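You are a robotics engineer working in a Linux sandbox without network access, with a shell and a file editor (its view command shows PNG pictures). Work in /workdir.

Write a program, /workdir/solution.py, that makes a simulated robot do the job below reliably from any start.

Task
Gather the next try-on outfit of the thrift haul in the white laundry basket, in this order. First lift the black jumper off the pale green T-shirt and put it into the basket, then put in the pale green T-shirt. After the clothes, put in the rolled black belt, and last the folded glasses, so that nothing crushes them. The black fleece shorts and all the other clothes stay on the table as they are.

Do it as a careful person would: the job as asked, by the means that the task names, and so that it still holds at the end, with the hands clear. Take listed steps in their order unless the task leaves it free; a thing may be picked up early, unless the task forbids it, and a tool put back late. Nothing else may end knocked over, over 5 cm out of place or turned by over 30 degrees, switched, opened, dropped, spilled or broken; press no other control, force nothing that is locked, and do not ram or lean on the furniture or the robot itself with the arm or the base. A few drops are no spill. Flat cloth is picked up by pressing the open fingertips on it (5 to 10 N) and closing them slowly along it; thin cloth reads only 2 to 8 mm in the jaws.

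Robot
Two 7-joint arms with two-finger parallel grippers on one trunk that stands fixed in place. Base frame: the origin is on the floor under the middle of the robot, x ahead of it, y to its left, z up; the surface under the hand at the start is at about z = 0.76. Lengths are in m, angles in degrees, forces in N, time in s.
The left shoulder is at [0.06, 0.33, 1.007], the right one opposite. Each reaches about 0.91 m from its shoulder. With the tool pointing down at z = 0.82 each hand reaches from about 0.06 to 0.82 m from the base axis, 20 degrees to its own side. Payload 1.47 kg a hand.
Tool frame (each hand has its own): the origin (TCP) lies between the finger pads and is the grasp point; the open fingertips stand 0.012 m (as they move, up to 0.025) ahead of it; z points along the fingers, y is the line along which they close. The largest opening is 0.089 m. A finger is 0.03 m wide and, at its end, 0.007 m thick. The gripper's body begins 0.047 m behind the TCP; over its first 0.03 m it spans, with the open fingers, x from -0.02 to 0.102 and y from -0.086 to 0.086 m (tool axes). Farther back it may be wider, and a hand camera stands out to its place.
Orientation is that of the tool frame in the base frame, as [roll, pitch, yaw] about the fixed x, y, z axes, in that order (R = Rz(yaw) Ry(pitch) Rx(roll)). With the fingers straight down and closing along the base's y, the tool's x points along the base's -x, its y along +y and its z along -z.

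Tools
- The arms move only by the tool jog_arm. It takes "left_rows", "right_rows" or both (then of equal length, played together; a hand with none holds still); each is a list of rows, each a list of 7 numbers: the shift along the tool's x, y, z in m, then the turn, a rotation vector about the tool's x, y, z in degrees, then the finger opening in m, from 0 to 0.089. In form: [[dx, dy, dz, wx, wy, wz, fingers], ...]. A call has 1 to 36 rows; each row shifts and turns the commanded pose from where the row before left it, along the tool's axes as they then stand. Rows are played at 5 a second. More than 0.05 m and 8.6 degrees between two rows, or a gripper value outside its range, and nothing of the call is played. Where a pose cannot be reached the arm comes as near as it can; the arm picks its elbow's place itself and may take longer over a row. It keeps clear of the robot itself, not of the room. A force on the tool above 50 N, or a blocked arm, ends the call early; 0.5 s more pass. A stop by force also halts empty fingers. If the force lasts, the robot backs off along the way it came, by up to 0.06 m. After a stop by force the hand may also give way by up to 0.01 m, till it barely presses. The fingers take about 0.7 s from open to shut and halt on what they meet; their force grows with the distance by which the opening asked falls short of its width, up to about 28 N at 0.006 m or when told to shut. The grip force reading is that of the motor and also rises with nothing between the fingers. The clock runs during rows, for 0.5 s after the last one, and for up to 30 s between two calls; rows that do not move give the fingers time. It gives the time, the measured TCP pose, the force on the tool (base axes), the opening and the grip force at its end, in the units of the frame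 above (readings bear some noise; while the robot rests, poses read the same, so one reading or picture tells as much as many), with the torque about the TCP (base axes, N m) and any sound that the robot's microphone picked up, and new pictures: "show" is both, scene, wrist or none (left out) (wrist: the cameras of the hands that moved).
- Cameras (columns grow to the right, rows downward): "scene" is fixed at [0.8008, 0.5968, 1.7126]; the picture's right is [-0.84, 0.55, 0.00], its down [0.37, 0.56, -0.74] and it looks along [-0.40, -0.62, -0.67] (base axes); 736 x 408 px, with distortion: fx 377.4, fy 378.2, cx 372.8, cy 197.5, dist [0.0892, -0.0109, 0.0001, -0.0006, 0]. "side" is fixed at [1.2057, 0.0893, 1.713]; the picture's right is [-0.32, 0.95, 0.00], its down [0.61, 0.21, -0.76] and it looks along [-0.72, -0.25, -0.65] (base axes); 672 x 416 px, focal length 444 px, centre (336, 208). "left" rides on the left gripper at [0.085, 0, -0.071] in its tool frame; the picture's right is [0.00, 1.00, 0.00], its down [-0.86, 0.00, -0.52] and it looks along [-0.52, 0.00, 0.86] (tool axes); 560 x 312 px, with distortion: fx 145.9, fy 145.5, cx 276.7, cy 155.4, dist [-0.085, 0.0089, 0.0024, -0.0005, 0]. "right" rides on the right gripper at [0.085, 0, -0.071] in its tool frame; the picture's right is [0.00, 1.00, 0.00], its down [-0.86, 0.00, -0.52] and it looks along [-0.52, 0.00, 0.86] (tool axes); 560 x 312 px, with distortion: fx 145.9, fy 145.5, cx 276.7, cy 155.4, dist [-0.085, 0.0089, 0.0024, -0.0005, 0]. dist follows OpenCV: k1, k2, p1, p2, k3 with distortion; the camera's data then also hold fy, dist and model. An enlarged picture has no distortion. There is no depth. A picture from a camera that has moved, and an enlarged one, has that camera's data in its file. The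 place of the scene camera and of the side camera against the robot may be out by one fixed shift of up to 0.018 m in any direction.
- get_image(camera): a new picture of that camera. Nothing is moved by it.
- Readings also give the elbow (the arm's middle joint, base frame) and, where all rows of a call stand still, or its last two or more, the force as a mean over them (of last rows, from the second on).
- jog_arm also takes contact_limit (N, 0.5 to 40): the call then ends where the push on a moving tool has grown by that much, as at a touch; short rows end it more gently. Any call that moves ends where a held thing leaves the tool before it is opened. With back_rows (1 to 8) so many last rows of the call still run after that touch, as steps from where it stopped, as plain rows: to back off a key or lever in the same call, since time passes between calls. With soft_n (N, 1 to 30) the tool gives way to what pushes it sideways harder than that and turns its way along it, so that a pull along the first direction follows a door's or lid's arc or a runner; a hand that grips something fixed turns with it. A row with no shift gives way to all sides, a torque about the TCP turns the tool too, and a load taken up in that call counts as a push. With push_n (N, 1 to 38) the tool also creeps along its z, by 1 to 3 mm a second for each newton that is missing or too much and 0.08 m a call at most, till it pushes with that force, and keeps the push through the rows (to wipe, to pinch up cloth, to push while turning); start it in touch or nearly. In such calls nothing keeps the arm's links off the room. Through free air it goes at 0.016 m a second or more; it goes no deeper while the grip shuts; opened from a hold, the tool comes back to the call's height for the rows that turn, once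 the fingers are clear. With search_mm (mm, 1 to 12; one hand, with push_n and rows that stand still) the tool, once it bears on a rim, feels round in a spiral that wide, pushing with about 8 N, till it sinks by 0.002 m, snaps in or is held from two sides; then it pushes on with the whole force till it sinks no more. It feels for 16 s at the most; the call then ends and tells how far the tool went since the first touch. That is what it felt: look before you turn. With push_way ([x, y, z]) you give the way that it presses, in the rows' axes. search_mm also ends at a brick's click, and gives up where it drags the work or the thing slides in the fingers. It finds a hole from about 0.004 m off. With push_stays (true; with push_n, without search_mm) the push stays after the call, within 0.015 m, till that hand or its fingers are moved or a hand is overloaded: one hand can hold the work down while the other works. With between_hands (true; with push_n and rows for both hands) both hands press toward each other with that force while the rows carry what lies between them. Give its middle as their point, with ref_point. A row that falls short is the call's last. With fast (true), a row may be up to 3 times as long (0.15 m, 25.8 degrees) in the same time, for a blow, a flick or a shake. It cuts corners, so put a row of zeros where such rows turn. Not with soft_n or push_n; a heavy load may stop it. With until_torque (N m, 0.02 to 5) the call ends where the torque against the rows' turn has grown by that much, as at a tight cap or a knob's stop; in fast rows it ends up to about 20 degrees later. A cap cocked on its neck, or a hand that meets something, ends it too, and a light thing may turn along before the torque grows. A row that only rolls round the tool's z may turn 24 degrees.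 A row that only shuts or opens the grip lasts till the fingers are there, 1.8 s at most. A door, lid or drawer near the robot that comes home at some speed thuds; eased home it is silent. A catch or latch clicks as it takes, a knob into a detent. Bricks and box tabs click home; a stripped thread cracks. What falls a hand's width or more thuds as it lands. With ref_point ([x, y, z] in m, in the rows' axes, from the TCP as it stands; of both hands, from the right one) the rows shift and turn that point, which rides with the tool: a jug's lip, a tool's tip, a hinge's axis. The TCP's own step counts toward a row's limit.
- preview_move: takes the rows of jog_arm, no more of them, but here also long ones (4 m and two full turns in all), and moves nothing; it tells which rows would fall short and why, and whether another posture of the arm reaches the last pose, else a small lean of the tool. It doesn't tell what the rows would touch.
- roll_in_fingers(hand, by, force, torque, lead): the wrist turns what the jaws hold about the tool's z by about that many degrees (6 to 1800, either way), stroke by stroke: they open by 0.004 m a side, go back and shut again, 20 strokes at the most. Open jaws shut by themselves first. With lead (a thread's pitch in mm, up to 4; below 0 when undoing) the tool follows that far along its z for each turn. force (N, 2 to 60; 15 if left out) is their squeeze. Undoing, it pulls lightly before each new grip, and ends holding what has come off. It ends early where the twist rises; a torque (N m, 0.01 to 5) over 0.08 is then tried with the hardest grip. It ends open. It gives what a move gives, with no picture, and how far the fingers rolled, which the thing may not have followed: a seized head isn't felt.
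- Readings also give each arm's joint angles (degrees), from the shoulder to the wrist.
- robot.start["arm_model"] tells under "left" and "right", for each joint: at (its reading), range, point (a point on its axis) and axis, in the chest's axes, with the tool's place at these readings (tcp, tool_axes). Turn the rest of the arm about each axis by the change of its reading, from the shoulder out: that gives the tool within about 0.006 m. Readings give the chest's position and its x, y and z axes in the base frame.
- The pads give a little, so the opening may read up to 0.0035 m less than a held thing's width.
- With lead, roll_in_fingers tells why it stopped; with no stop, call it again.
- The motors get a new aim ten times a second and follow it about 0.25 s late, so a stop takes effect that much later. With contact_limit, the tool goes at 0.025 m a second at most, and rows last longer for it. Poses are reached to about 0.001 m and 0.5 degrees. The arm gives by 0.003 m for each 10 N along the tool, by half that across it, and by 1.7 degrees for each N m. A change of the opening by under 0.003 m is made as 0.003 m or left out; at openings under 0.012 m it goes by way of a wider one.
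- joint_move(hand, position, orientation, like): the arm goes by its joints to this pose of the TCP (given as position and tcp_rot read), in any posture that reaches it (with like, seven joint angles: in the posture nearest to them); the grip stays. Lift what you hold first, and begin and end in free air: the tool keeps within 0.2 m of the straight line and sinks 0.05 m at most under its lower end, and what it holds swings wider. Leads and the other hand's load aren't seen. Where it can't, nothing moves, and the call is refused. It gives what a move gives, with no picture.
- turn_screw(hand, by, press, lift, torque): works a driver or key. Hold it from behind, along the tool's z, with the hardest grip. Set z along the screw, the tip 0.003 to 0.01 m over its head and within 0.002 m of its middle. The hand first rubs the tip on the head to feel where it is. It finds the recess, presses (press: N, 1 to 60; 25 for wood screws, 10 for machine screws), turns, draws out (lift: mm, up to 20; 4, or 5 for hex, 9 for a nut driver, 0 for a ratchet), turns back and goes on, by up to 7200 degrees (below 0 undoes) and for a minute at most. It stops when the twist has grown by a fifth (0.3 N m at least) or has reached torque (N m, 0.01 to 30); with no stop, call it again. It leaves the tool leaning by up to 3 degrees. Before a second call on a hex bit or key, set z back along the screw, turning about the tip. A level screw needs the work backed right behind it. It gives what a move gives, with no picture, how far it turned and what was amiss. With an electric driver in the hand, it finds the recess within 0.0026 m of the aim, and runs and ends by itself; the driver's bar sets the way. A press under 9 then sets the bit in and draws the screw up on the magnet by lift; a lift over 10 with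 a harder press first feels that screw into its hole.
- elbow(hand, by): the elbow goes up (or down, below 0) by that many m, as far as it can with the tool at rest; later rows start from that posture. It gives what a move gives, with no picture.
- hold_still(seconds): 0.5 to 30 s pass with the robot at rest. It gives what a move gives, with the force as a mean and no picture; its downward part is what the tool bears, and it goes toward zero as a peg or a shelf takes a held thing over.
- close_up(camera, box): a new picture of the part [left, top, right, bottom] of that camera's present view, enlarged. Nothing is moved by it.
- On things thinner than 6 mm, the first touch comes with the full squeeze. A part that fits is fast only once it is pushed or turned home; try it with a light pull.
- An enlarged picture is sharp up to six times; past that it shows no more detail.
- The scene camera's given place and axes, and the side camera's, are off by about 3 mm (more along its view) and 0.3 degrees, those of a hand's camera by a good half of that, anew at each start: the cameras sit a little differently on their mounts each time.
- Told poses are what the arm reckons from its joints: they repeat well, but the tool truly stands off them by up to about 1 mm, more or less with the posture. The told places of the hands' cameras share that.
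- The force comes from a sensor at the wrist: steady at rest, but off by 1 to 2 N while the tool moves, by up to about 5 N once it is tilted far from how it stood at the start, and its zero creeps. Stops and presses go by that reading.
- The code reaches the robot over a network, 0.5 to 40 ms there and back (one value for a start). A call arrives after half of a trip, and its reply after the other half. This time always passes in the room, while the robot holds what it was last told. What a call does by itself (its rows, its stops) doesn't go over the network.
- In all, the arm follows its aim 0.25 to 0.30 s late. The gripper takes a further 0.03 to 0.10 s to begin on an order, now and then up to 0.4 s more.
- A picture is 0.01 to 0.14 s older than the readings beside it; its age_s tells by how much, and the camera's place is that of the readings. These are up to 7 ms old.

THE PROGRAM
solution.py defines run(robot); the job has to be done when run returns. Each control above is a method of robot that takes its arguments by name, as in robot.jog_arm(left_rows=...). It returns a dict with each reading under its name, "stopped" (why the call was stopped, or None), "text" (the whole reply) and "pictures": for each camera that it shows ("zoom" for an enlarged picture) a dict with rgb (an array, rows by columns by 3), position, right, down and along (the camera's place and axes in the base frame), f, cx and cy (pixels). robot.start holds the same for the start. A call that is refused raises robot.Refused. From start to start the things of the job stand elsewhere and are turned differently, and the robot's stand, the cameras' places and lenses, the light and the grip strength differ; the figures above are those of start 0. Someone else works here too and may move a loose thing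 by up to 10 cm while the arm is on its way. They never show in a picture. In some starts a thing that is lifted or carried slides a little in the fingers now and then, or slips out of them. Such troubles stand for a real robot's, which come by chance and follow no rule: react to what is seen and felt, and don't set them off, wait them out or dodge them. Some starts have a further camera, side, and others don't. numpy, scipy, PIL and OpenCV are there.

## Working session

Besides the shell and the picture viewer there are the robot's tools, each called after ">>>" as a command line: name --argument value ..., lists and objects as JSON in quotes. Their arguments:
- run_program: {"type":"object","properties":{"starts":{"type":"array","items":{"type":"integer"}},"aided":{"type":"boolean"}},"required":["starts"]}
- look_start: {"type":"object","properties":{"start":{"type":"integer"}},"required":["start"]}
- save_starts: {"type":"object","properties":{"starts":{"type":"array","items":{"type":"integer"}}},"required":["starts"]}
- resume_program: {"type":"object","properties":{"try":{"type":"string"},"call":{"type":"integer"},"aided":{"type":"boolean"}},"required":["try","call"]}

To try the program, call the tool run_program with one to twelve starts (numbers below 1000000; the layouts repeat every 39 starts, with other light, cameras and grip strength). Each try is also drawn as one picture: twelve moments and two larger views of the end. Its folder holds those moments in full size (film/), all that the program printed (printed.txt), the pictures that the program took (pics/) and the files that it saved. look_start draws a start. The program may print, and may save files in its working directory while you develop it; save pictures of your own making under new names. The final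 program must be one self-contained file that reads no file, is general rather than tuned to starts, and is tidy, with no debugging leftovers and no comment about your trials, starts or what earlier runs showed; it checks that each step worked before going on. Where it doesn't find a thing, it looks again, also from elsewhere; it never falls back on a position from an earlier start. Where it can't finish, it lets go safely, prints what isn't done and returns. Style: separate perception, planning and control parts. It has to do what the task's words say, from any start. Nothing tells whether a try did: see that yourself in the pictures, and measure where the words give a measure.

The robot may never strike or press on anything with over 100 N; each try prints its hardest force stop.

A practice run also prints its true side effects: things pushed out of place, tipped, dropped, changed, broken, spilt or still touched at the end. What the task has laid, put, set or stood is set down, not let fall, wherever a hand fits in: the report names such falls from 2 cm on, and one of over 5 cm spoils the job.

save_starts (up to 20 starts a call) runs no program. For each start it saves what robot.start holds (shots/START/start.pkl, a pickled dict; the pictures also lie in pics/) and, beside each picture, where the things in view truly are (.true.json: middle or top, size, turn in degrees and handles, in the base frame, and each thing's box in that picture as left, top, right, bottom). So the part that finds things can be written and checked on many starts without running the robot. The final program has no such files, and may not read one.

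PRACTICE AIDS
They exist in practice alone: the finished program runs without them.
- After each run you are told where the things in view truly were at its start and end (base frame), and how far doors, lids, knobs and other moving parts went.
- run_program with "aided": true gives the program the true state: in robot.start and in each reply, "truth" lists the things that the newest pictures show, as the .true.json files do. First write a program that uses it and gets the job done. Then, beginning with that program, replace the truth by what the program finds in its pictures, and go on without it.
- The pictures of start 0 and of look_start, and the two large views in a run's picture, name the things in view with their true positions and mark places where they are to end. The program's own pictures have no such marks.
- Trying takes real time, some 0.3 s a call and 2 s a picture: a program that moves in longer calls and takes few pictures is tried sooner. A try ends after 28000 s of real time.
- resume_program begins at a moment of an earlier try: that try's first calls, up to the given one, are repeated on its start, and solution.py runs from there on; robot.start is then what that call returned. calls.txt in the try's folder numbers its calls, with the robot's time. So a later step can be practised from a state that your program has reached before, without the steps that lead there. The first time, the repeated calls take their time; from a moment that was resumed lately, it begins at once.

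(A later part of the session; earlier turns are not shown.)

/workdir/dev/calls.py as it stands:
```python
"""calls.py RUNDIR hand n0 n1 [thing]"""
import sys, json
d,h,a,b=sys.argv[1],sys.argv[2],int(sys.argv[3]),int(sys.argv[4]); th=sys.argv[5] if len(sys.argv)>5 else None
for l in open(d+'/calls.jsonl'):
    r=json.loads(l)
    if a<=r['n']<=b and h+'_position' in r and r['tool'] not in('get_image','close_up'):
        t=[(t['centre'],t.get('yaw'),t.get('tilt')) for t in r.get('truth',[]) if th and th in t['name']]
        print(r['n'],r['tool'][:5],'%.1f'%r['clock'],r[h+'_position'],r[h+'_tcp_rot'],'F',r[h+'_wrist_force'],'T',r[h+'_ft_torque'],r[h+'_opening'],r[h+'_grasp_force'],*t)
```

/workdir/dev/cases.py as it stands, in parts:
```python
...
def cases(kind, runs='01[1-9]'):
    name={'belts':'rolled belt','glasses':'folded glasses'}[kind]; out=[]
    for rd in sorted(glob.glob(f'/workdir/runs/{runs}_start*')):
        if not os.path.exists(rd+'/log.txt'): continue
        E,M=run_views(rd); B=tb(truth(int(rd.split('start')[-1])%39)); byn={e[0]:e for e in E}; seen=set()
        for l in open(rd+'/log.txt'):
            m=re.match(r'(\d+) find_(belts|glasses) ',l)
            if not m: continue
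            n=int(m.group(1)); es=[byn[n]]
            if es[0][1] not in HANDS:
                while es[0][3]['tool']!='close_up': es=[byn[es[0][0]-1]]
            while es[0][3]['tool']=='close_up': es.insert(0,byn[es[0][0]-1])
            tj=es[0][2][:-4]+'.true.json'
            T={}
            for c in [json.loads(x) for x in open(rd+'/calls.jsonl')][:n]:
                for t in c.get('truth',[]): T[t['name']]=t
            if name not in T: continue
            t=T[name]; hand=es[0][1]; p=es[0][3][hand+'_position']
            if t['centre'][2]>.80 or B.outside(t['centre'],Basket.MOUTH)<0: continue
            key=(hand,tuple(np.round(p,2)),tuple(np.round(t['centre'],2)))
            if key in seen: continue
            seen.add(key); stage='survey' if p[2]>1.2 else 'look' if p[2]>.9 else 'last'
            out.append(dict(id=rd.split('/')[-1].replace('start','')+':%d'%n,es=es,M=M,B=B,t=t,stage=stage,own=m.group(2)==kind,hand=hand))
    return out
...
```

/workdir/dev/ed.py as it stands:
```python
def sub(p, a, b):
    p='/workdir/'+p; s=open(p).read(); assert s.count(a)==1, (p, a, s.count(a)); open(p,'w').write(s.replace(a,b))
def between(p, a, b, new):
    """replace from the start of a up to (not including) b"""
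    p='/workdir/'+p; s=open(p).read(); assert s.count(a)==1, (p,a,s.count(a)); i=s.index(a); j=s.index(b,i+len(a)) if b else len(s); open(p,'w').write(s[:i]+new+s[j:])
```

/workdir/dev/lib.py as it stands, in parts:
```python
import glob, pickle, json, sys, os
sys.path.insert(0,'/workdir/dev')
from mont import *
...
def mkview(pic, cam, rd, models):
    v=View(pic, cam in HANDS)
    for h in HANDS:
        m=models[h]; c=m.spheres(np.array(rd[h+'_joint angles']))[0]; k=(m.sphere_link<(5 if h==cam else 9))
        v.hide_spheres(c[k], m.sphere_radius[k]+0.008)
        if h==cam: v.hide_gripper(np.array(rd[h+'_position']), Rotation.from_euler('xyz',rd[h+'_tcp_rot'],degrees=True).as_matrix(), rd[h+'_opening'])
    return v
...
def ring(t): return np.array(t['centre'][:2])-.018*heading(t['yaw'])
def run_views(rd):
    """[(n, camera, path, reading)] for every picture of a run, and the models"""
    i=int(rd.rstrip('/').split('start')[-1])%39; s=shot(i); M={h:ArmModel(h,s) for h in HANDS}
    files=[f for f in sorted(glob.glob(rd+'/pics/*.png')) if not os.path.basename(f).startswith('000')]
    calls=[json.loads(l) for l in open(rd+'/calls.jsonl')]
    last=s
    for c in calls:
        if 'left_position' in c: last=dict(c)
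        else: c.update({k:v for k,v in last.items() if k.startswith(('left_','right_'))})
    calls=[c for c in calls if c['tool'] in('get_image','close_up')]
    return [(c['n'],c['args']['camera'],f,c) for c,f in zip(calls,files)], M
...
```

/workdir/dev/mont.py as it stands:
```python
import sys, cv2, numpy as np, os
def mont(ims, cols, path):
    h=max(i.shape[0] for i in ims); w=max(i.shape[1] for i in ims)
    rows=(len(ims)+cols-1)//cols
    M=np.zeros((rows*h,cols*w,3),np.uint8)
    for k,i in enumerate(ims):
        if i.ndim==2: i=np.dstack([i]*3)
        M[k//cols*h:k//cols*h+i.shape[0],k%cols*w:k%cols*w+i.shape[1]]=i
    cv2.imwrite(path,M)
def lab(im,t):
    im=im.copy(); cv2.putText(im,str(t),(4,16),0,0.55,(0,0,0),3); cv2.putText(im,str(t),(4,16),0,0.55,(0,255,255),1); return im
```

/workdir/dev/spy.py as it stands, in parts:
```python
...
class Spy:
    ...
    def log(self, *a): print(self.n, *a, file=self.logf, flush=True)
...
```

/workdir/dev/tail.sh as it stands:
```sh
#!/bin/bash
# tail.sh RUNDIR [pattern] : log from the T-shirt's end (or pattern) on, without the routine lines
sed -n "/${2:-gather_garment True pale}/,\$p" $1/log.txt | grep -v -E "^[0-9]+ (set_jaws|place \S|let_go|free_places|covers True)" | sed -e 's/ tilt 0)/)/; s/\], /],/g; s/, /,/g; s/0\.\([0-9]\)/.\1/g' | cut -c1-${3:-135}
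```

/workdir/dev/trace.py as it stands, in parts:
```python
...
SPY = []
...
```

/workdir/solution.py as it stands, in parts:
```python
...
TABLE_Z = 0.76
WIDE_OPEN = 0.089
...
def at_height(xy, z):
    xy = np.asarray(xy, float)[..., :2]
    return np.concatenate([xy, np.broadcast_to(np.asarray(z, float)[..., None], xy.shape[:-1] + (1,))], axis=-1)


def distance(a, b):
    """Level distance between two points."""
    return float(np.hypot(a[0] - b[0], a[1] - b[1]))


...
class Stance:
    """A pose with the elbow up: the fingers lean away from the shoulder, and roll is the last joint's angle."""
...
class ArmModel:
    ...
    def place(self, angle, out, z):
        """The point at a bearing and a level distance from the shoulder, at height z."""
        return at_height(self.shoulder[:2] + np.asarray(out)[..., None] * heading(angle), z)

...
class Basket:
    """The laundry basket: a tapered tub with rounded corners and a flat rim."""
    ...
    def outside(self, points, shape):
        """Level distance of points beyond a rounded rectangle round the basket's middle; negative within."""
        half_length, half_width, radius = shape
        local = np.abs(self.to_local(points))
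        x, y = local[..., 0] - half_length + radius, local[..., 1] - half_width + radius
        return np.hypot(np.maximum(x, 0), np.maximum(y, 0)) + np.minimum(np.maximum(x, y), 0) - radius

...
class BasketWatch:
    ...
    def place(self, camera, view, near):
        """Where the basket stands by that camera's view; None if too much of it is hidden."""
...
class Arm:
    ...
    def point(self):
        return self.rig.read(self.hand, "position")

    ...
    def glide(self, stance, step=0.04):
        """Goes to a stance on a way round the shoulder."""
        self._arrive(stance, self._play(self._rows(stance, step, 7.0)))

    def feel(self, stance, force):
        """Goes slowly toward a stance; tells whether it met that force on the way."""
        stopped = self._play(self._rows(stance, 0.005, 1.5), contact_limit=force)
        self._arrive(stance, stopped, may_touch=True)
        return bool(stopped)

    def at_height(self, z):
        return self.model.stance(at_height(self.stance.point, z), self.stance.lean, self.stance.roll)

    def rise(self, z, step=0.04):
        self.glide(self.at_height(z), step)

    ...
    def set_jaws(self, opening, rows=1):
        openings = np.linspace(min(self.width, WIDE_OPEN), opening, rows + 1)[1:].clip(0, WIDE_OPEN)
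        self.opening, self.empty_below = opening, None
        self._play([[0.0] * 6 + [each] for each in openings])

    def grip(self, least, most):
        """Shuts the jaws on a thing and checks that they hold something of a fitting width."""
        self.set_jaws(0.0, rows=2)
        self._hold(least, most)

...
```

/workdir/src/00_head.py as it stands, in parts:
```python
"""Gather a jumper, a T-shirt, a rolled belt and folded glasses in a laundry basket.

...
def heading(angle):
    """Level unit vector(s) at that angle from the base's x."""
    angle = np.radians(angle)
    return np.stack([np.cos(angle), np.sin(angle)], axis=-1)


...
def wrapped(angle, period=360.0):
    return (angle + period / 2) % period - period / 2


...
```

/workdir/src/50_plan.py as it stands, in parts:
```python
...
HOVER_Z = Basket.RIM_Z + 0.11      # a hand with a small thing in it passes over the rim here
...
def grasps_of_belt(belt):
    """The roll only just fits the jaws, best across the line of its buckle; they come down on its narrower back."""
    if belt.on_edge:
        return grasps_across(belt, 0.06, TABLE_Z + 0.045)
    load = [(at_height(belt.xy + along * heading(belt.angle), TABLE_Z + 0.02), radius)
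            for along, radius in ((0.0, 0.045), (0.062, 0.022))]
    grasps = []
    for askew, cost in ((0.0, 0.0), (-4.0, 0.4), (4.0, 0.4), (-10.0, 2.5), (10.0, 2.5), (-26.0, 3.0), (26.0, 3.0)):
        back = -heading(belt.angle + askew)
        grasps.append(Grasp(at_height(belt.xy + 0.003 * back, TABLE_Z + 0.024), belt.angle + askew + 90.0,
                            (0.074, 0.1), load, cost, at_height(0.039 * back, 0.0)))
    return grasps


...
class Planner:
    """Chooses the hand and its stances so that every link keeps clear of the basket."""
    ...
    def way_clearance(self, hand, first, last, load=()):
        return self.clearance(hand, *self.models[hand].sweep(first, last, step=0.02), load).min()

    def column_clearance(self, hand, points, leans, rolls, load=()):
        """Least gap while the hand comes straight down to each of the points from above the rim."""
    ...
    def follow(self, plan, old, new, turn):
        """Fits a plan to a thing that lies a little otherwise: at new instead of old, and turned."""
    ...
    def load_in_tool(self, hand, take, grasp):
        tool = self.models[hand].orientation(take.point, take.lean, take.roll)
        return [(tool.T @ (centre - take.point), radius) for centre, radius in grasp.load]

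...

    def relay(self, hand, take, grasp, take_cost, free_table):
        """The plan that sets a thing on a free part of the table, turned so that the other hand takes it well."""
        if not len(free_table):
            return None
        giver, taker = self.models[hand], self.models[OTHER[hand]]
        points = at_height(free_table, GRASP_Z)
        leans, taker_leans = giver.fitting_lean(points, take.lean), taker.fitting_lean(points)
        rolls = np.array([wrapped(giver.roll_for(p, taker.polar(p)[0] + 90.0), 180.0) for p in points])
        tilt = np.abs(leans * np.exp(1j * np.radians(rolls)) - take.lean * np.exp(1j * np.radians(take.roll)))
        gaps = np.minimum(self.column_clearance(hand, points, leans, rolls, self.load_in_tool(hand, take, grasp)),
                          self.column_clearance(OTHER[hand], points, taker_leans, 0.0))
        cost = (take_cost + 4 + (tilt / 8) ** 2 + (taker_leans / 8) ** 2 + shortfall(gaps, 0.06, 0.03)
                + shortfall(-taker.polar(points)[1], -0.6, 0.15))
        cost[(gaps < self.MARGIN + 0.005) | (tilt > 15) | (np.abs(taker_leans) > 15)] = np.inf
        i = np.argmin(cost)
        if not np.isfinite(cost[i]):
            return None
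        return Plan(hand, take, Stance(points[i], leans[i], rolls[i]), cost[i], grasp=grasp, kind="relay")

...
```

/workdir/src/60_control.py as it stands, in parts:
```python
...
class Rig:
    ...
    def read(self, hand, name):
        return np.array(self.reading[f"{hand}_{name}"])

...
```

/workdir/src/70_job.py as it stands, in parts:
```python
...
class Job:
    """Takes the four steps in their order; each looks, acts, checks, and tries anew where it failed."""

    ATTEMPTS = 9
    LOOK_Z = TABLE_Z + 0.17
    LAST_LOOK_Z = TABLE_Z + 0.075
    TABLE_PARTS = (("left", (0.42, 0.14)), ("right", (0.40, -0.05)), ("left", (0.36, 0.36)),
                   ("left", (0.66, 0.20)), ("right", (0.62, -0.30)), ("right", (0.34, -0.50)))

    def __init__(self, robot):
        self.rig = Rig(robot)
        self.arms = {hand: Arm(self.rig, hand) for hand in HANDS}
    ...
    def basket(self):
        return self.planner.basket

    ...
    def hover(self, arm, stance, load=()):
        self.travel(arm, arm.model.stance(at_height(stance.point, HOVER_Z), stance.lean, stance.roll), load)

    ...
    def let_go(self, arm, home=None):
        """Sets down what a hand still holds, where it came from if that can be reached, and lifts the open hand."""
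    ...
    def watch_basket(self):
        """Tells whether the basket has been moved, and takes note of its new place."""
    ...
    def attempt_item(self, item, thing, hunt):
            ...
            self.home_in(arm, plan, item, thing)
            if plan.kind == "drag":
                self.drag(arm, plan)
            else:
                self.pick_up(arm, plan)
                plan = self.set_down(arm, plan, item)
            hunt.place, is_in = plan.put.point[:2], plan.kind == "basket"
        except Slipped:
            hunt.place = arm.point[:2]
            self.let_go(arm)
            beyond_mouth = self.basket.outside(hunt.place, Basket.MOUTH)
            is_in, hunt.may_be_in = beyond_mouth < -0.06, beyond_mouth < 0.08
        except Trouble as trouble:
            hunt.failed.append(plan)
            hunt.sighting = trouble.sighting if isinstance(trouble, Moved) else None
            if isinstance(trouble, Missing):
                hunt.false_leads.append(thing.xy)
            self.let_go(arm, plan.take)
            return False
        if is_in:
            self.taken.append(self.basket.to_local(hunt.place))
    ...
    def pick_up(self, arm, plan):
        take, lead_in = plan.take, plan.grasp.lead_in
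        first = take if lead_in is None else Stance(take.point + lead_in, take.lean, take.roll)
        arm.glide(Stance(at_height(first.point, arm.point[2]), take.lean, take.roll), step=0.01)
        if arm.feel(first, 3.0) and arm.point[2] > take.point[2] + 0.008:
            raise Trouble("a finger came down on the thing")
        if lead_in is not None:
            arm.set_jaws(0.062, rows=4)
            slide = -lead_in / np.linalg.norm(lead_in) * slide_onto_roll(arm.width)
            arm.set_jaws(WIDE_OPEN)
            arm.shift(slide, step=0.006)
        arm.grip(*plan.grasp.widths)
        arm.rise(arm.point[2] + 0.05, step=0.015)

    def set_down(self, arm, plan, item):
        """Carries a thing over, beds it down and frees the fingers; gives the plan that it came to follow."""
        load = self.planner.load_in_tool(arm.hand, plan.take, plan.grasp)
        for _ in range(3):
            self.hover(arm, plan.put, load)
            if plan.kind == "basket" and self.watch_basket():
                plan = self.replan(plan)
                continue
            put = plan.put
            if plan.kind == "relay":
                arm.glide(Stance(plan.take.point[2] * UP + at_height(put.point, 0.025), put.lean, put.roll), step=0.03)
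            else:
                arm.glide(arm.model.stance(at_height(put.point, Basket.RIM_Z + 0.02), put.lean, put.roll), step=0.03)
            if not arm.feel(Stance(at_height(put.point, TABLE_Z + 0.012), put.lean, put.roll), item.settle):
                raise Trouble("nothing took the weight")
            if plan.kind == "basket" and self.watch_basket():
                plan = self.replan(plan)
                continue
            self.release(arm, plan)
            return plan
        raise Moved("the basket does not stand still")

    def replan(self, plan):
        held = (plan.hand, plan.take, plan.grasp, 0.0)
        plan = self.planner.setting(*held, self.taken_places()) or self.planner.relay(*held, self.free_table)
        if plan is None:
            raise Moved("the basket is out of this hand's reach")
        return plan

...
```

```bash
cd /workdir; python3 dev/calls.py runs/012_start10 right 77 86 belt | cut -c1-220; echo; python3 dev/calls.py runs/012_start10 right 101 110 belt| cut -c1-220; echo;  python3 dev/calls.py runs/012_start10 left 140 152 belt| cut -c1-220; ls runs/012_start24 runs/012_start24/film; cat runs/012_start24/printed.txt; dev/tail.sh runs/012_start28 | sed -n '/102 small/,$p' | grep find_gl
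```

```text
78 jog_a 128.2 [0.2914, 0.2379, 0.8349] [-180.0, 0.2, 107.4] F [-0.3, -0.1, 0.0] T [0.01, -0.04, 0.0] 0.0888 0.0 ([0.305, 0.182, 0.779], -74.0, 1)
79 jog_a 130.9 [0.2901, 0.2365, 0.7836] [179.9, -0.3, 107.4] F [-0.1, -0.1, 0.1] T [0.0, -0.02, 0.01] 0.0888 0.0 ([0.305, 0.182, 0.779], -74.0, 1)
80 jog_a 133.0 [0.2897, 0.237, 0.7843] [179.9, -0.3, 107.4] F [0.5, 0.8, 1.2] T [0.03, -0.03, 0.03] 0.0624 1.3 ([0.308, 0.178, 0.779], -74.0, 1)
81 jog_a 134.2 [0.2897, 0.2369, 0.7842] [179.9, -0.3, 107.4] F [-0.2, -0.2, 0.1] T [0.03, -0.04, 0.0] 0.0888 0.0 ([0.308, 0.177, 0.779], -74.0, 1)
82 jog_a 136.3 [0.3023, 0.1949, 0.7837] [180.0, 0.1, 104.9] F [-0.3, -0.1, 0.1] T [0.01, -0.05, 0.0] 0.0888 0.1 ([0.308, 0.177, 0.779], -74.0, 1)
83 jog_a 138.0 [0.3024, 0.1953, 0.7842] [180.0, 0.1, 104.9] F [-0.3, -0.2, 0.3] T [0.01, -0.06, 0.0] 0.0859 27.9 ([0.308, 0.177, 0.779], -74.0, 1)
84 jog_a 139.3 [0.3016, 0.1947, 0.8334] [179.8, -0.1, 104.4] F [-0.4, -0.4, -0.2] T [0.05, -0.06, 0.0] 0.0352 3.3 ([0.306, 0.177, 0.779], -75.0, 1)
85 hold_ 140.6 [0.3017, 0.195, 0.8334] [179.8, -0.2, 104.4] F [-0.4, -0.2, -0.1] T [0.03, -0.05, 0.01] 0.0 22.2 ([0.306, 0.177, 0.779], -75.0, 1)
86 jog_a 142.3 [0.3017, 0.195, 0.8334] [179.8, -0.2, 104.4] F [-0.4, -0.3, 0.0] T [0.04, -0.05, 0.0] 0.0883 0.0 ([0.306, 0.177, 0.779], -75.0, 1)

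102 jog_a 162.5 [0.2918, 0.2324, 0.835] [179.7, 0.0, 107.4] F [-0.1, -0.1, -0.1] T [0.01, -0.02, 0.0] 0.0883 0.1 ([0.306, 0.177, 0.779], -75.0, 1)
103 jog_a 165.3 [0.2934, 0.232, 0.7847] [-179.8, -0.1, 107.4] F [-0.2, -0.2, -0.1] T [0.02, -0.03, 0.01] 0.0883 0.0 ([0.306, 0.177, 0.779], -75.0, 1)
104 jog_a 167.5 [0.2933, 0.2319, 0.7844] [-179.9, -0.2, 107.4] F [-0.1, -0.1, 0.0] T [0.01, -0.01, 0.0] 0.0619 0.2 ([0.311, 0.171, 0.779], -76.0, 1)
105 jog_a 168.6 [0.2934, 0.232, 0.7844] [-179.9, -0.2, 107.4] F [-0.1, -0.1, 0.0] T [0.02, -0.02, 0.0] 0.0888 0.0 ([0.311, 0.171, 0.779], -76.0, 1)
106 jog_a 170.8 [0.3024, 0.1907, 0.7844] [-180.0, 0.2, 104.6] F [0.0, 0.0, -0.1] T [0.0, 0.0, 0.0] 0.0888 0.1 ([0.308, 0.167, 0.779], -79.0, 1)
107 jog_a 171.9 [0.3027, 0.1907, 0.7847] [-180.0, 0.1, 104.6] F [-0.1, -0.5, 1.8] T [-0.06, 0.01, 0.0] 0.0868 28.3 ([0.307, 0.167, 0.779], -79.0, 1)
108 jog_a 173.3 [0.3029, 0.1901, 0.8335] [179.8, -0.1, 104.6] F [-0.1, 0.0, -0.3] T [0.0, -0.01, 0.0] 0.0252 1.1 ([0.309, 0.166, 0.779], -77.0, 1)
109 hold_ 174.6 [0.3029, 0.1901, 0.8335] [179.9, -0.1, 104.6] F [-0.1, -0.2, 0.0] T [0.03, -0.02, -0.01] 0.0 22.4 ([0.309, 0.166, 0.779], -77.0, 1)
110 jog_a 176.3 [0.3029, 0.1901, 0.8335] [179.9, -0.1, 104.6] F [0.0, -0.1, -0.1] T [0.02, 0.0, 0.0] 0.0888 0.1 ([0.309, 0.166, 0.779], -77.0, 1)

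140 jog_a 209.4 [0.3233, 0.1457, 0.8351] [-179.9, 0.4, -73.6] F [-0.5, 0.5, -0.1] T [-0.09, -0.07, -0.02] 0.0888 0.1 ([0.334, 0.091, 0.779], -76.0, 1)
141 jog_a 212.2 [0.3227, 0.1457, 0.7835] [179.9, -0.1, -73.6] F [-0.5, 0.6, -0.3] T [-0.09, -0.07, -0.01] 0.0888 0.0 ([0.334, 0.091, 0.779], -76.0, 1)
142 jog_a 214.2 [0.3226, 0.1459, 0.7836] [179.9, -0.1, -73.6] F [-0.2, 0.8, 0.0] T [-0.05, -0.09, 0.0] 0.0619 1.5 ([0.339, 0.086, 0.779], -75.0, 1)
143 jog_a 215.1 [0.3225, 0.1459, 0.7836] [179.9, -0.1, -73.6] F [-0.6, 0.6, -0.3] T [-0.08, -0.08, -0.01] 0.0888 0.2 ([0.339, 0.086, 0.779], -75.0, 1)
144 jog_a 217.2 [0.3314, 0.1033, 0.7835] [179.9, 0.0, -78.5] F [-0.7, 0.5, -0.3] T [-0.08, -0.09, -0.02] 0.0888 0.0 ([0.337, 0.085, 0.779], -78.0, 1)
145 jog_a 218.9 [0.3315, 0.1033, 0.7838] [-180.0, 0.0, -78.5] F [-0.7, 0.5, 0.0] T [-0.09, -0.1, -0.02] 0.0856 27.8 ([0.336, 0.085, 0.779], -78.0, 1)
146 jog_a 220.2 [0.3315, 0.1042, 0.8337] [-180.0, 0.0, -78.5] F [-0.6, 0.4, -2.0] T [-0.06, -0.08, -0.01] 0.0856 28.2 ([0.336, 0.086, 0.829], -78.0, 1)
147 jog_a 222.3 [0.3309, 0.1044, 1.14] [-180.0, 0.1, -78.5] F [-0.6, 0.4, -2.2] T [-0.05, -0.1, -0.01] 0.0856 27.6 ([0.335, 0.086, 1.135], -78.0, 1)
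148 joint 224.7 [0.3515, -0.2463, 1.1254] [169.3, -10.2, -17.1] F [-0.7, 0.4, -2.0] T [-0.07, -0.09, 0.01] 0.0856 27.6 ([0.371, -0.253, 1.124], -17.0, 15)
149 jog_a 225.6 [0.3617, -0.2652, 1.1408] [169.9, -10.6, -17.2] F [-0.7, 0.1, -2.2] T [-0.04, -0.09, 0.0] 0.0856 27.8 ([0.38, -0.271, 1.139], -17.0, 15)
151 jog_a 227.5 [0.3613, -0.2662, 1.0495] [176.3, -3.2, -18.0] F [-0.5, 0.3, -2.1] T [-0.04, -0.08, 0.0] 0.0856 27.4 ([0.38, -0.272, 1.046], -18.0, 5)
152 jog_a 233.7 [0.361, -0.2642, 0.91] [178.6, -1.4, -18.1] F [-1.0, 0.3, -1.7] T [-0.04, -0.13, 0.0] 0.0856 27.2 ([0.38, -0.27, 0.902], -18.0, 2)
runs/012_start24:
calls.jsonl
calls.txt
film
film.png
log.txt
pics
printed.txt
solution.py

runs/012_start24/film:
00_0s.png
01_20s.png
02_44s.png
03_61s.png
04_97s.png
05_117s.png
06_145s.png
07_178s.png
08_237s.png
09_282s.png
10_346s.png
11_366s.png
All four things are in the basket.
108 find_glasses [S([.381,.273] 171 s1.13)] T([.384,.274,.781] -7.0)
110 find_glasses [S([.393,.28] 173 s.80)] T([.384,.274,.781] -7.0)
112 find_glasses [S([.391,.272] 171 s.76)] T([.384,.274,.781] -7.0)
114 find_glasses [S([.391,.28] 173 s.83)] T([.384,.274,.781] -7.0)
122 find_glasses [S([.387,.28] 174 s1.08)] T([.384,.274,.781] -7.0)
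128 find_glasses [S([.381,.279] 173 s1.09)] T([.384,.274,.781] -7.0)
130 find_glasses [S([.391,.271] 167 s.79)] T([.384,.274,.781] -7.0)
132 find_glasses [S([.393,.28] 173 s.73)] T([.384,.274,.781] -7.0)
134 find_glasses [S([.392,.27] 169 s.72)] T([.384,.274,.781] -7.0)
142 find_glasses [S([.385,.271] 169 s1.05)] T([.384,.274,.781] -7.0)
148 find_glasses [S([.38,.273] 173 s1.14)] T([.384,.274,.781] -7.0)
150 find_glasses [S([.392,.27] 167 s.76)] T([.384,.274,.781] -7.0)
152 find_glasses [S([.393,.279] 173 s.78)] T([.384,.274,.781] -7.0)
154 find_glasses [S([.393,.274] 173 s.77)] T([.384,.274,.781] -7.0)
162 find_glasses [S([.385,.271] 169 s1.07)] T([.384,.274,.781] -7.0)
168 find_glasses [S([.38,.27] 167 s1.12)] T([.384,.274,.781] -7.0)
170 find_glasses [S([.391,.268] 166 s.78)] T([.384,.274,.781] -7.0)
172 find_glasses [S([.393,.275] 173 s.73)] T([.384,.274,.781] -7.0)
174 find_glasses [S([.393,.279] 173 s.79)] T([.384,.274,.781] -7.0)
```

```bash
cd /workdir; cat > dev/grips.py <<'EOF'
"""grips.py RUNDIRS : geometry of each grip on belt / glasses and what came of it"""
import sys,re; sys.path.insert(0,'/workdir/dev')
from lib import *
for rd in sys.argv[1:]:
    calls={}; T={}
    for l in open(rd+'/calls.jsonl'):
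        d=json.loads(l)
        for t in d.get('truth',[]): T[t['name']]=t
        d['T']=dict(T); calls[d['n']]=d
    L=open(rd+'/log.txt').read().split('\n'); out=[]
    for i,l in enumerate(L):
        m=re.match(r'(\d+) grip\s+([lr]) ',l)
        if not m: continue
        d=calls[int(m.group(1))]; h={'l':'left','r':'right'}[m.group(2)]; p=np.array(d[h+'_position']); w=d[h+'_opening']
        t=d['T']['rolled belt' if w>.074 else 'folded glasses']; c=ring(t) if w>.074 else np.array(t['centre'][:2])
        ask=wrapped(d[h+'_tcp_rot'][2]-t['yaw'],180)
        end=next((x for x in L[i:] if re.match(r'\d+ (!!|set_down)',x)),'')
        out.append('%s%s a%+.0f k%+.0f w%.1f z%.0f %s'%('B' if w>.074 else 'G',h[0],1000*(p[:2]-c)@heading(t['yaw']),ask,1000*w,1000*(p[2]-.76),'SLIP' if 'Slipped' in end else 'ok' if '!!' not in end else 'trouble'))
    print(rd[5:].replace('start',''),' | '.join(out))
EOF
python3 dev/grips.py runs/01[12]_*; grep -c "" runs/012_start24/calls.txt; sed -n 76,82p runs/012_start24/calls.txt | cut -c1-300
```

```text
011_0 Bl a-8 k+0 w85.7 z22 ok | Gl a+3 k+0 w44.3 z30 ok | Gr a+3 k+0 w45.6 z31 ok
011_13 Bl a-10 k+2 w85.9 z23 ok | Gl a-4 k-0 w45.6 z30 ok
011_16 Bl a-7 k-3 w86.4 z22 ok | Br a-10 k+0 w85.7 z22 ok | Gr a+3 k+1 w46.8 z30 ok
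011_2 Br a-7 k-8 w88.3 z23 ok | Gl a+5 k-0 w46.1 z31 ok | Gr a+5 k-0 w45.6 z30 ok
011_32 
011_35 Br a-12 k-8 w88.1 z22 ok | Gl a+9 k+0 w45.6 z30 ok | Gr a-2 k-0 w43.2 z31 ok
012_10 Br a-1 k-1 w85.9 z24 SLIP | Br a-6 k+4 w86.8 z25 SLIP | Bl a-1 k-0 w85.6 z24 ok | Gl a-5 k-0 w40.0 z29 ok
012_21 
012_24 Bl a-4 k-0 w85.7 z24 SLIP | Bl a-5 k-0 w85.7 z24 SLIP | Bl a-5 k+1 w85.7 z24 SLIP | Bl a-6 k-0 w85.7 z25 SLIP | Bl a-5 k+0 w85.7 z25 SLIP | Br a-5 k+2 w86.0 z25 ok | Gr a+2 k-1 w44.5 z33 ok
012_25 Br a-5 k+1 w86.0 z25 ok | Gr a+4 k-0 w43.9 z31 ok
012_26 Br a-4 k-0 w85.5 z24 ok | Gr a+7 k-0 w44.0 z31 ok
012_27 Br a-6 k-4 w86.7 z25 ok | Gl a-1 k+0 w46.2 z30 ok
012_28 Br a-15 k-18 w88.8 z25 ok | Gr a+6 k+0 w44.4 z32 ok
012_32 Bl a-7 k+1 w86.0 z24 ok
012_35 Br a-8 k-8 w88.8 z24 ok | Gl a+11 k-0 w45.1 z31 ok | Gr a-3 k+0 w40.0 z29 ok
012_37 Br a-5 k+0 w85.5 z24 ok | Gr a-7 k-0 w44.0 z31 ok
012_38 Br a-5 k-8 w88.8 z24 ok | Gl a-3 k-0 w45.2 z31 ok | Gr a-5 k+1 w43.9 z30 ok
012_4 Br a-4 k-3 w86.8 z24 ok | Gl a-0 k+0 w44.8 z32 ok
232
76 136.4 s jog_arm
77 137.7 s jog_arm
78 139.7 s jog_arm
79 141.0 s hold_still
80 142.8 s jog_arm
81 143.9 s jog_arm
82 145.3 s joint_move
```

```bash
cd /workdir; cat > dev/exp_slip.py <<'EOF'
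import numpy as np, json
from scipy.spatial.transform import Rotation as R
def run(robot):
    S={'r':robot.start}; log=open('log.txt','w'); H='left' if robot.start['left_position'][2]<robot.start['right_position'][2] else 'right'
    def P(*a): print(*a,file=log,flush=True)
    def belt(): return [t for t in S['r']['truth'] if t['name']=='rolled belt'][0]
    def pos(): return np.array(S['r'][H+'_position'])
    def rot(): return R.from_euler('xyz',S['r'][H+'_tcp_rot'],degrees=True)
    def st(tag):
        r=S['r']; b=belt(); P(tag,'t%.1f'%r['clock'],r[H+'_position'],'w',r[H+'_opening'],r[H+'_grasp_force'],'F',r[H+'_wrist_force'],np.round(np.array(b['centre'])-pos(),3).tolist(),b['yaw'],b['tilt'],r['stopped'] and r['stopped'][:60])
    def go(p,w,yaw=None,step=.02):
        r0=rot(); r1=r0 if yaw is None else R.from_euler('xyz',[180,0,yaw],degrees=True)
        rv=(r0.inv()*r1).as_rotvec(degrees=True); d=np.array(p)-pos(); n=int(max(np.linalg.norm(d)/step,np.linalg.norm(rv)/8))+1
        rows=[]
        for i in range(n):
            rows.append([*r0.inv().apply(d/n),*(rv/n),w]); r0=r0*R.from_rotvec(rv/n,degrees=True)
        S['r']=robot.jog_arm(**{H+'_rows':rows[:36]})
    def jaws(w,n=2): S['r']=robot.jog_arm(**{H+'_rows':[[0]*6+[w]]*n})
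    def trial(w):
        p=pos()
        for k in range(4):
            go(p+[0,0,.05 if k%2==0 else .02],w,step=.015); st('  lift')
            if S['r'][H+'_opening']<.08: return
        S['r']=robot.hold_still(seconds=3); st('  held')
        go(p+[0,0,.001],w,step=.01)
    st('start'); trial(0.0)
    for a,z,w in [(-.004,.784,0.),(.003,.784,0.),(-.004,.778,0.),(-.004,.784,.075),(-.010,.784,0.),(-.004,.784,0.),(-.004,.784,0.)]:
        jaws(.089); go(pos()+[0,0,max(.84-pos()[2],0)],.089)
        b=belt(); u=np.array([np.cos(np.radians(b['yaw'])),np.sin(np.radians(b['yaw'])),0]); c=np.array(b['centre'])-.018*u; c[2]=z
        y0=S['r'][H+'_tcp_rot'][2]; yaw=y0+(b['yaw']-y0+90)%180-90
        go(c-.042*u+[0,0,.06],.089,yaw); go(c-.042*u,.089,yaw,.012); go(c+a*u,.089,yaw,.006); jaws(w); st('GRIP a%.3f z%.3f w%.3f'%(a,z,w)); trial(w)
EOF
cp dev/exp_slip.py solution.py
```

```text
(no output)
```

>>> resume_program --try "012_start24" --call 76 --aided true

```text
start 24: the program ran to its end; ended at 257 s after 82 calls; force stops 0; side effects: belt is still touched; picture: runs/013_start24/film.png
truly, at the start (base frame, m): black jumper middle [0.607, 0.222, 0.787], its own corners (two of the hem, then the upper outer ends) [[0.62, 0.283, 0.787], [0.601, 0.298, 0.788], [0.425, 0.315, 0.775], [0.817, 0.295, 0.767]], the middle of its top edge [0.626, 0.329, 0.789], 37% lying open; laundry basket middle [0.395, -0.414, 0.895], turned 84.0 degrees; pale green T-shirt middle [0.559, 0.28, 0.769], its own corners (two of the hem, then the upper outer ends) [[0.712, 0.218, 0.762], [0.716, 0.222, 0.763], [0.658, 0.213, 0.764], [0.655, 0.21, 0.766]], the middle of its top edge [0.675, 0.422, 0.781], 33% lying open; rolled belt middle [0.371, 0.01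, 0.779], turned -76.0 degrees; folded glasses middle [0.325, 0.366, 0.781], turned -104.0 degrees
truly, at the end (base frame, m): black jumper middle [0.387, -0.369, 0.796], its own corners (two of the hem, then the upper outer ends) [[0.533, -0.302, 0.767], [0.419, -0.356, 0.791], [0.401, -0.209, 0.785], [0.486, -0.396, 0.778]], the middle of its top edge [0.452, -0.353, 0.78], 26% lying open; laundry basket middle [0.395, -0.414, 0.895], turned 84.0 degrees; pale green T-shirt middle [0.451, -0.344, 0.837], its own corners (two of the hem, then the upper outer ends) [[0.405, -0.28, 0.827], [0.478, -0.361, 0.825], [0.417, -0.519, 0.885], [0.349, -0.365, 0.879]], the middle of its top edge [0.488, -0.442, 0.88], 24% lying open; rolled belt middle [0.381, -0.007, 0.779], turned -74.0 degrees; folded glasses middle [0.325, 0.366, 0.781], turned -104.0 degrees
```

```bash
cd /workdir; cat runs/013_start24/log.txt | cut -c1-190
```

```text
start t136.4 [0.3669, 0.0221, 0.7842] w 0.0857 28.0 F [0.0, 0.3, 0.1] [0.005, -0.021, -0.005] -75.0 1 None
  lift t137.7 [0.3666, 0.0222, 0.8338] w 0.0857 28.0 F [0.3, 0.6, -1.8] [0.005, -0.021, -0.006] -75.0 1 None
  lift t138.7 [0.3669, 0.0218, 0.804] w 0.0857 27.4 F [0.0, 0.3, -1.6] [0.005, -0.021, -0.005] -75.0 1 None
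  lift t139.8 [0.3667, 0.0221, 0.8344] w 0.0857 27.8 F [0.3, 0.4, -2.0] [0.005, -0.021, -0.005] -75.0 1 None
  lift t141.0 [0.3672, 0.0223, 0.8041] w 0.0857 27.9 F [0.5, 0.3, -1.5] [0.006, -0.021, -0.005] -75.0 1 None
  held t144.5 [0.3671, 0.0223, 0.8045] w 0.0857 27.6 F [0.6, 0.3, -1.2] [0.006, -0.021, -0.005] -75.0 1 None
GRIP a-0.004 z0.784 w0.000 t154.2 [0.3669, 0.0223, 0.7845] w 0.0857 27.5 F [0.3, 0.0, -0.1] [0.006, -0.021, -0.005] -75.0 1 None
  lift t155.6 [0.3672, 0.0225, 0.8348] w 0.0857 27.8 F [-0.3, 0.3, -2.0] [0.006, -0.022, -0.006] -75.0 1 None
  lift t156.8 [0.3675, 0.0218, 0.8051] w 0.0857 0.0 F [-0.2, 0.2, 0.2] [0.006, -0.021, -0.026] -75.0 1 None
  lift t158.1 [0.367, 0.0225, 0.8333] w 0.0496 3.6 F [0.2, 0.5, -0.3] [0.012, -0.02, -0.054] -70.0 1 stopped in row 2 (left hand): the held thing left the tool; 
GRIP a0.003 z0.784 w0.000 t166.8 [0.3739, 0.0157, 0.7843] w 0.0857 27.7 F [0.0, 0.7, 0.5] [0.005, -0.014, -0.005] -70.0 1 None
  lift t168.4 [0.3743, 0.016, 0.8338] w 0.0437 3.6 F [-0.1, 0.0, -0.2] [0.006, -0.021, -0.055] -74.0 1 stopped in row 4 (left hand): the held thing left the tool; 
GRIP a-0.004 z0.778 w0.000 t177.2 [0.3734, 0.0165, 0.7778] w 0.0857 28.0 F [0.0, 0.1, 0.1] [0.007, -0.022, 0.001] -74.0 1 None
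  lift t178.5 [0.3741, 0.016, 0.8278] w 0.0857 27.9 F [0.3, 0.5, -1.9] [0.006, -0.022, 0.001] -74.0 1 None
  lift t179.7 [0.3731, 0.0168, 0.7977] w 0.0857 27.8 F [-0.1, 0.4, -1.7] [0.006, -0.022, 0.001] -74.0 1 None
  lift t180.8 [0.3731, 0.0167, 0.8281] w 0.0857 27.9 F [0.1, 0.3, -1.7] [0.006, -0.022, 0.001] -74.0 1 None
  lift t182.0 [0.3735, 0.0165, 0.7977] w 0.0857 28.0 F [0.2, 0.3, -1.8] [0.007, -0.022, 0.001] -74.0 1 None
  held t185.5 [0.3734, 0.0165, 0.7979] w 0.0857 27.3 F [0.0, 0.0, -1.7] [0.007, -0.022, 0.001] -74.0 1 None
GRIP a-0.004 z0.784 w0.075 t194.4 [0.3731, 0.0164, 0.7848] w 0.0857 27.9 F [0.1, 0.4, 0.3] [0.006, -0.021, -0.006] -74.0 1 None
  lift t195.8 [0.3727, 0.0162, 0.8354] w 0.0857 28.2 F [0.0, 0.0, -1.6] [0.006, -0.021, -0.006] -74.0 1 None
  lift t196.9 [0.373, 0.0162, 0.8037] w 0.0857 28.0 F [0.6, 0.6, -1.8] [0.006, -0.021, -0.006] -74.0 1 None
  lift t198.2 [0.3737, 0.0167, 0.8355] w 0.0857 27.3 F [0.0, -0.1, -1.7] [0.006, -0.022, -0.007] -74.0 1 None
  lift t199.4 [0.3727, 0.0162, 0.8047] w 0.0857 27.6 F [-0.1, 0.3, -1.9] [0.006, -0.021, -0.007] -74.0 1 None
  held t202.9 [0.3729, 0.0163, 0.8048] w 0.0857 28.2 F [-0.3, 0.4, -1.6] [0.006, -0.021, -0.006] -74.0 1 None
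GRIP a-0.010 z0.784 w0.000 t212.0 [0.3717, 0.0219, 0.7838] w 0.0857 27.6 F [-0.1, 0.2, -0.1] [0.007, -0.027, -0.005] -74.0 1 None
  lift t213.4 [0.3719, 0.0221, 0.8343] w 0.0857 27.6 F [0.1, 0.1, -1.9] [0.008, -0.027, -0.005] -74.0 1 None
  lift t214.5 [0.3714, 0.0218, 0.8036] w 0.0857 27.9 F [0.2, 0.3, -1.5] [0.008, -0.027, -0.005] -74.0 1 None
  lift t215.7 [0.3712, 0.0222, 0.8343] w 0.0857 27.3 F [0.5, 0.2, -1.6] [0.008, -0.026, -0.005] -74.0 1 None
  lift t216.8 [0.3721, 0.0213, 0.804] w 0.086 23.5 F [-0.8, 1.0, 3.2] [0.007, -0.026, -0.025] -75.0 1 None
  held t220.3 [0.3721, 0.0213, 0.8042] w 0.086 27.7 F [-0.4, 0.6, 3.0] [0.007, -0.026, -0.025] -75.0 1 None
GRIP a-0.004 z0.784 w0.000 t230.8 [0.3761, 0.0136, 0.7843] w 0.0857 27.6 F [0.5, 0.0, 0.5] [0.006, -0.021, -0.005] -74.0 1 None
  lift t232.2 [0.3757, 0.014, 0.8343] w 0.0857 27.7 F [-0.2, -0.1, -1.5] [0.006, -0.021, -0.005] -74.0 1 None
  lift t233.3 [0.3765, 0.0132, 0.804] w 0.0857 27.8 F [-0.1, 0.2, -1.4] [0.007, -0.021, -0.006] -74.0 1 None
  lift t234.5 [0.3756, 0.0136, 0.8345] w 0.0857 28.6 F [0.5, 0.3, -1.5] [0.006, -0.021, -0.006] -74.0 1 None
  lift t235.6 [0.3767, 0.0132, 0.804] w 0.0857 27.5 F [-0.1, 0.1, -1.4] [0.006, -0.02, -0.005] -74.0 1 None
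  held t239.1 [0.3765, 0.0134, 0.8041] w 0.0857 27.8 F [0.1, 0.1, -1.3] [0.007, -0.02, -0.005] -74.0 1 None
GRIP a-0.004 z0.784 w0.000 t248.0 [0.3755, 0.0142, 0.7839] w 0.0857 27.7 F [0.0, 0.4, 0.5] [0.007, -0.021, -0.005] -74.0 1 None
  lift t249.4 [0.3757, 0.0139, 0.8342] w 0.0857 28.0 F [0.3, -0.1, -1.2] [0.006, -0.021, -0.005] -74.0 1 None
  lift t250.5 [0.3756, 0.0148, 0.8038] w 0.0857 28.0 F [-0.1, 0.0, -1.3] [0.006, -0.021, -0.005] -74.0 1 None
  lift t251.7 [0.3753, 0.014, 0.834] w 0.0857 27.8 F [-0.4, 0.4, -1.3] [0.006, -0.021, -0.005] -74.0 1 None
  lift t252.9 [0.3749, 0.0143, 0.8036] w 0.0857 28.1 F [0.1, 0.3, -1.3] [0.006, -0.021, -0.005] -74.0 1 None
  held t256.4 [0.3749, 0.0143, 0.8038] w 0.0857 28.1 F [0.2, 0.2, -1.1] [0.006, -0.021, -0.005] -74.0 1 None
```

```bash
cd /workdir
cat > dev/exp_slip2.py <<'EOF'
import numpy as np, json
from scipy.spatial.transform import Rotation as R
def run(robot):
    S={'r':robot.start}; log=open('log.txt','w'); H='right'
    def P(*a): print(*a,file=log,flush=True)
    def belt(): return ([t for t in S['r']['truth'] if t['name']=='rolled belt'] or [dict(centre=[0,0,0],yaw=0,tilt=0)])[0]
    def pos(): return np.array(S['r'][H+'_position'])
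    def rot(): return R.from_euler('xyz',S['r'][H+'_tcp_rot'],degrees=True)
    def st(tag):
        r=S['r']; b=belt(); P(tag,'t%.1f'%r['clock'],r[H+'_position'],'w',r[H+'_opening'],r[H+'_grasp_force'],'F',r[H+'_wrist_force'],np.round(np.array(b['centre'])-pos(),3).tolist(),b['yaw'],b['tilt'],r['stopped'] and r['stopped'][:60])
    def go(p,w,step=.02):
        r0=rot(); d=np.array(p)-pos(); n=int(np.linalg.norm(d)/step)+1
        S['r']=robot.jog_arm(**{H+'_rows':[[*r0.inv().apply(d/n),0,0,0,w]]*n})
    def jaws(w,n=2): S['r']=robot.jog_arm(**{H+'_rows':[[0]*6+[w]]*n})
    p=pos(); st('start')
    for k in range(8):
        jaws(.089); jaws(0.); st('GRIP')
        if S['r'][H+'_opening']<.08: break
        go(p+[0,0,.22],0.,.045); st(' up')
        if S['r'][H+'_opening']<.08: break
        go(p+[0,0,.12],0.,.03); go(p+[0,0,.22],0.,.03); st(' up')
        if S['r'][H+'_opening']<.08: break
        go(p+[0,0,.002],0.,.03); st(' down')
    jaws(.089); go([*p[:2],1.15],.089,.04); robot.hold_still(seconds=1); st('end')
EOF
cp dev/exp_slip2.py solution.py
```

```text
(no output)
```

>>> resume_program --try "012_start24" --call 196 --aided true

```text
start 24: the program ran to its end; ended at 319 s after 5 calls; force stops 1, the hardest at 50 N; side effects: none; picture: runs/014_start24/film.png
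truly, at the start (base frame, m): black jumper middle [0.607, 0.222, 0.787], its own corners (two of the hem, then the upper outer ends) [[0.62, 0.283, 0.787], [0.601, 0.298, 0.788], [0.425, 0.315, 0.775], [0.817, 0.295, 0.767]], the middle of its top edge [0.626, 0.329, 0.789], 37% lying open; laundry basket middle [0.395, -0.414, 0.895], turned 84.0 degrees; pale green T-shirt middle [0.559, 0.28, 0.769], its own corners (two of the hem, then the upper outer ends) [[0.712, 0.218, 0.762], [0.716, 0.222, 0.763], [0.658, 0.213, 0.764], [0.655, 0.21, 0.766]], the middle of its top edge [0.675, 0.422, 0.781], 33% lying open; rolled belt middle [0.371, 0.01, 0.779], turned -76.0 degrees; folded glasses middle [0.325, 0.366, 0.781], turned -104.0 degrees
truly, at the end (base frame, m): black jumper middle [0.39, -0.364, 0.796], its own corners (two of the hem, then the upper outer ends) [[0.533, -0.294, 0.767], [0.421, -0.352, 0.791], [0.401, -0.208, 0.783], [0.491, -0.384, 0.777]], the middle of its top edge [0.455, -0.343, 0.779], 25% lying open; laundry basket middle [0.395, -0.414, 0.895], turned 84.0 degrees; pale green T-shirt middle [0.457, -0.335, 0.835], its own corners (two of the hem, then the upper outer ends) [[0.406, -0.274, 0.826], [0.484, -0.35, 0.828], [0.44, -0.514, 0.841], [0.358, -0.361, 0.879]], the middle of its top edge [0.506, -0.431, 0.876], 24% lying open; rolled belt middle [0.4, 0.0, 0.779], turned -86.0 degrees; folded glasses middle [0.325, 0.366, 0.781], turned -104.0 degrees
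```

```bash
cd /workdir; cat runs/014_start24/log.txt | cut -c1-190; tail -12 runs/014_start24/calls.txt; sed -n 176,198p runs/012_start24/calls.txt | tr '\n' ';'; echo;  sed -n 176,198p runs/014_start24/calls.txt | tr '\n' ';'
```

```text
start t310.7 [0.384, -0.5337, 0.7882] w 0.0 22.7 F [-0.1, 0.0, 1.5] [0.016, 0.534, -0.009] -86.0 1 None
GRIP t313.9 [0.3844, -0.5337, 0.7879] w 0.0 21.9 F [0.2, 0.3, 0.7] [0.016, 0.534, -0.009] -86.0 1 None
end t318.0 [0.3842, -0.5308, 1.1497] w 0.0888 0.0 F [-0.2, 0.3, -0.3] [0.016, 0.531, -0.371] -86.0 1 None
190 293.2 s jog_arm
191 295.6 s joint_move
192 295.6 s get_image
193 297.4 s jog_arm
194 303.6 s jog_arm
195 309.4 s jog_arm
196 310.7 s hold_still
197 312.3 s jog_arm
198 313.9 s jog_arm
199 315.4 s jog_arm
200 318.0 s jog_arm
201 319.5 s hold_still
176 270.7 s joint_move;177 273.8 s joint_move;178 276.1 s jog_arm;179 276.1 s get_image;180 276.1 s close_up;181 278.4 s jog_arm;182 278.4 s get_image;183 279.2 s jog_arm;184 282.0 s jog_arm;185 283.7 s jog_arm;186 284.7 s jog_arm;187 286.9 s jog_arm;188 288.6 s jog_arm;189 289.9 s jog_arm;190 292.1 s jog_arm;191 295.3 s joint_move;192 295.3 s get_image;193 297.9 s jog_arm;194 304.1 s jog_arm;195 308.7 s jog_arm;196 310.0 s hold_still;197 310.0 s get_image;198 311.6 s jog_arm;
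176 271.6 s joint_move;177 274.9 s joint_move;178 277.9 s jog_arm;179 277.9 s get_image;180 277.9 s close_up;181 279.5 s jog_arm;182 279.5 s get_image;183 280.3 s jog_arm;184 283.1 s jog_arm;185 284.7 s jog_arm;186 285.6 s jog_arm;187 287.8 s jog_arm;188 289.3 s jog_arm;189 290.7 s jog_arm;190 293.2 s jog_arm;191 295.6 s joint_move;192 295.6 s get_image;193 297.4 s jog_arm;194 303.6 s jog_arm;195 309.4 s jog_arm;196 310.7 s hold_still;197 312.3 s jog_arm;198 313.9 s jog_arm;
```

```bash
cd /workdir; cat dev/only_small.py; python3 - <<'EOF'
import sys; sys.path.insert(0,'dev')
from ed import *
sub('src/50_plan.py','TABLE_Z + 0.024), belt.angle','TABLE_Z + 0.021), belt.angle')
sub('src/50_plan.py','''    def relay(self, hand, take, grasp, take_cost, free_table):''','''    def inland(self, hand, lifted, load, free_table):
        """A stance over the nearest free part of the table that the hand can get to low down, and can rise from."""
        model = self.models[hand]
        for xy in sorted(free_table, key=lambda each: distance(each, lifted.point))[:40]:
            stance = model.stance(at_height(xy, lifted.point[2]), lifted.lean, lifted.roll)
            if (distance(xy, lifted.point) < 0.3 and abs(stance.lean - lifted.lean) < 8
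                    and self.column_clearance(hand, stance.point, stance.lean, stance.roll, load)[0] > 0.03
                    and self.way_clearance(hand, lifted, stance, load) > self.MARGIN):
                return stance
        return None

    def relay(self, hand, take, grasp, take_cost, free_table):''')
sub('src/70_job.py','''        arm.grip(*plan.grasp.widths)
        arm.rise(arm.point[2] + 0.05, step=0.015)
''','''        arm.grip(*plan.grasp.widths)
        arm.rise(arm.point[2] + 0.07, step=0.015)
''')
between('src/70_job.py','    def set_down(self, arm, plan, item):','            if not arm.feel(Stance(at_height(put.point, TABLE_Z + 0.012)','''    def carry(self, arm, plan):
        """Brings a held thing over its place. It leaves the table's edge low down, and rises only where it must."""
        load = self.planner.load_in_tool(arm.hand, plan.take, plan.grasp)
        put, is_low = plan.put, arm.point[2] < TABLE_Z + 0.12
        if plan.kind == "relay":
            above = Stance(at_height(put.point, plan.take.point[2] + 0.07), put.lean, put.roll)
            if not is_low or self.planner.way_clearance(arm.hand, arm.stance, above, load) < 2 * Planner.MARGIN:
                self.hover(arm, put, load)
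            arm.glide(above, step=0.03)
            return
        if is_low and self.basket.outside(arm.point, Basket.MOUTH) > 0:
            inland = self.planner.inland(arm.hand, arm.stance, load, self.free_table)
            if inland:
                arm.glide(inland, step=0.03)
        self.hover(arm, put, load)

    def set_down(self, arm, plan, item):
        """Carries a thing over, beds it down and frees the fingers; gives the plan that it came to follow."""
        for _ in range(3):
            self.carry(arm, plan)
            if plan.kind == "basket" and self.watch_basket():
                plan = self.replan(plan)
                continue
            put = plan.put
            if plan.kind == "basket":
                arm.glide(arm.model.stance(at_height(put.point, Basket.RIM_Z + 0.02), put.lean, put.roll), step=0.03)
''')
sub('src/70_job.py','''            hunt.place = arm.point[:2]
            self.let_go(arm)
            beyond_mouth = self.basket.outside(hunt.place, Basket.MOUTH)
            is_in, hunt.may_be_in = beyond_mouth < -0.06, beyond_mouth < 0.08
''','''            hunt.place, beyond_mouth = arm.point[:2], self.basket.outside(arm.point, Basket.MOUTH)
            is_in, hunt.may_be_in = beyond_mouth < 0 and arm.point[2] < HOVER_Z - 0.03, beyond_mouth < 0.08
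            self.let_go(arm)
''')
sub('src/70_job.py','    ATTEMPTS = 9','    ATTEMPTS = 16')
EOF
cat > dev/exp_slip3.py <<'EOF'


_rel = Job.release
def _cycle(self, arm, plan):
    if plan.kind != 'basket': return _rel(self, arm, plan)
    low = arm.stance; held = arm.width
    try:
        for k in range(10):
            arm.set_jaws(min(held + .02, WIDE_OPEN)); arm.grip(*plan.grasp.widths)
            arm.rise(low.point[2] + .25, .045); arm.rise(low.point[2] + .12, .03); arm.rise(low.point[2] + .25, .03)
            arm.rise(low.point[2] + .004, .03)
    except Slipped:
        SPY[0].log('SLIP IN BASKET at', arm.point); print('slip in the basket at', arm.point, 'cycle', k); raise
    _rel(self, arm, plan)
Job.release = _cycle
EOF
cat src/*.py dev/spy.py dev/trace.py dev/only_small.py dev/exp_slip3.py > solution.py; python3 -c "import solution"
```

```text
def _skip(self, g):
    if self.pile.place is None: self.pile.jumper(self.first_views['left'], self.basket)
    return True
Job.gather_garment = _skip
```

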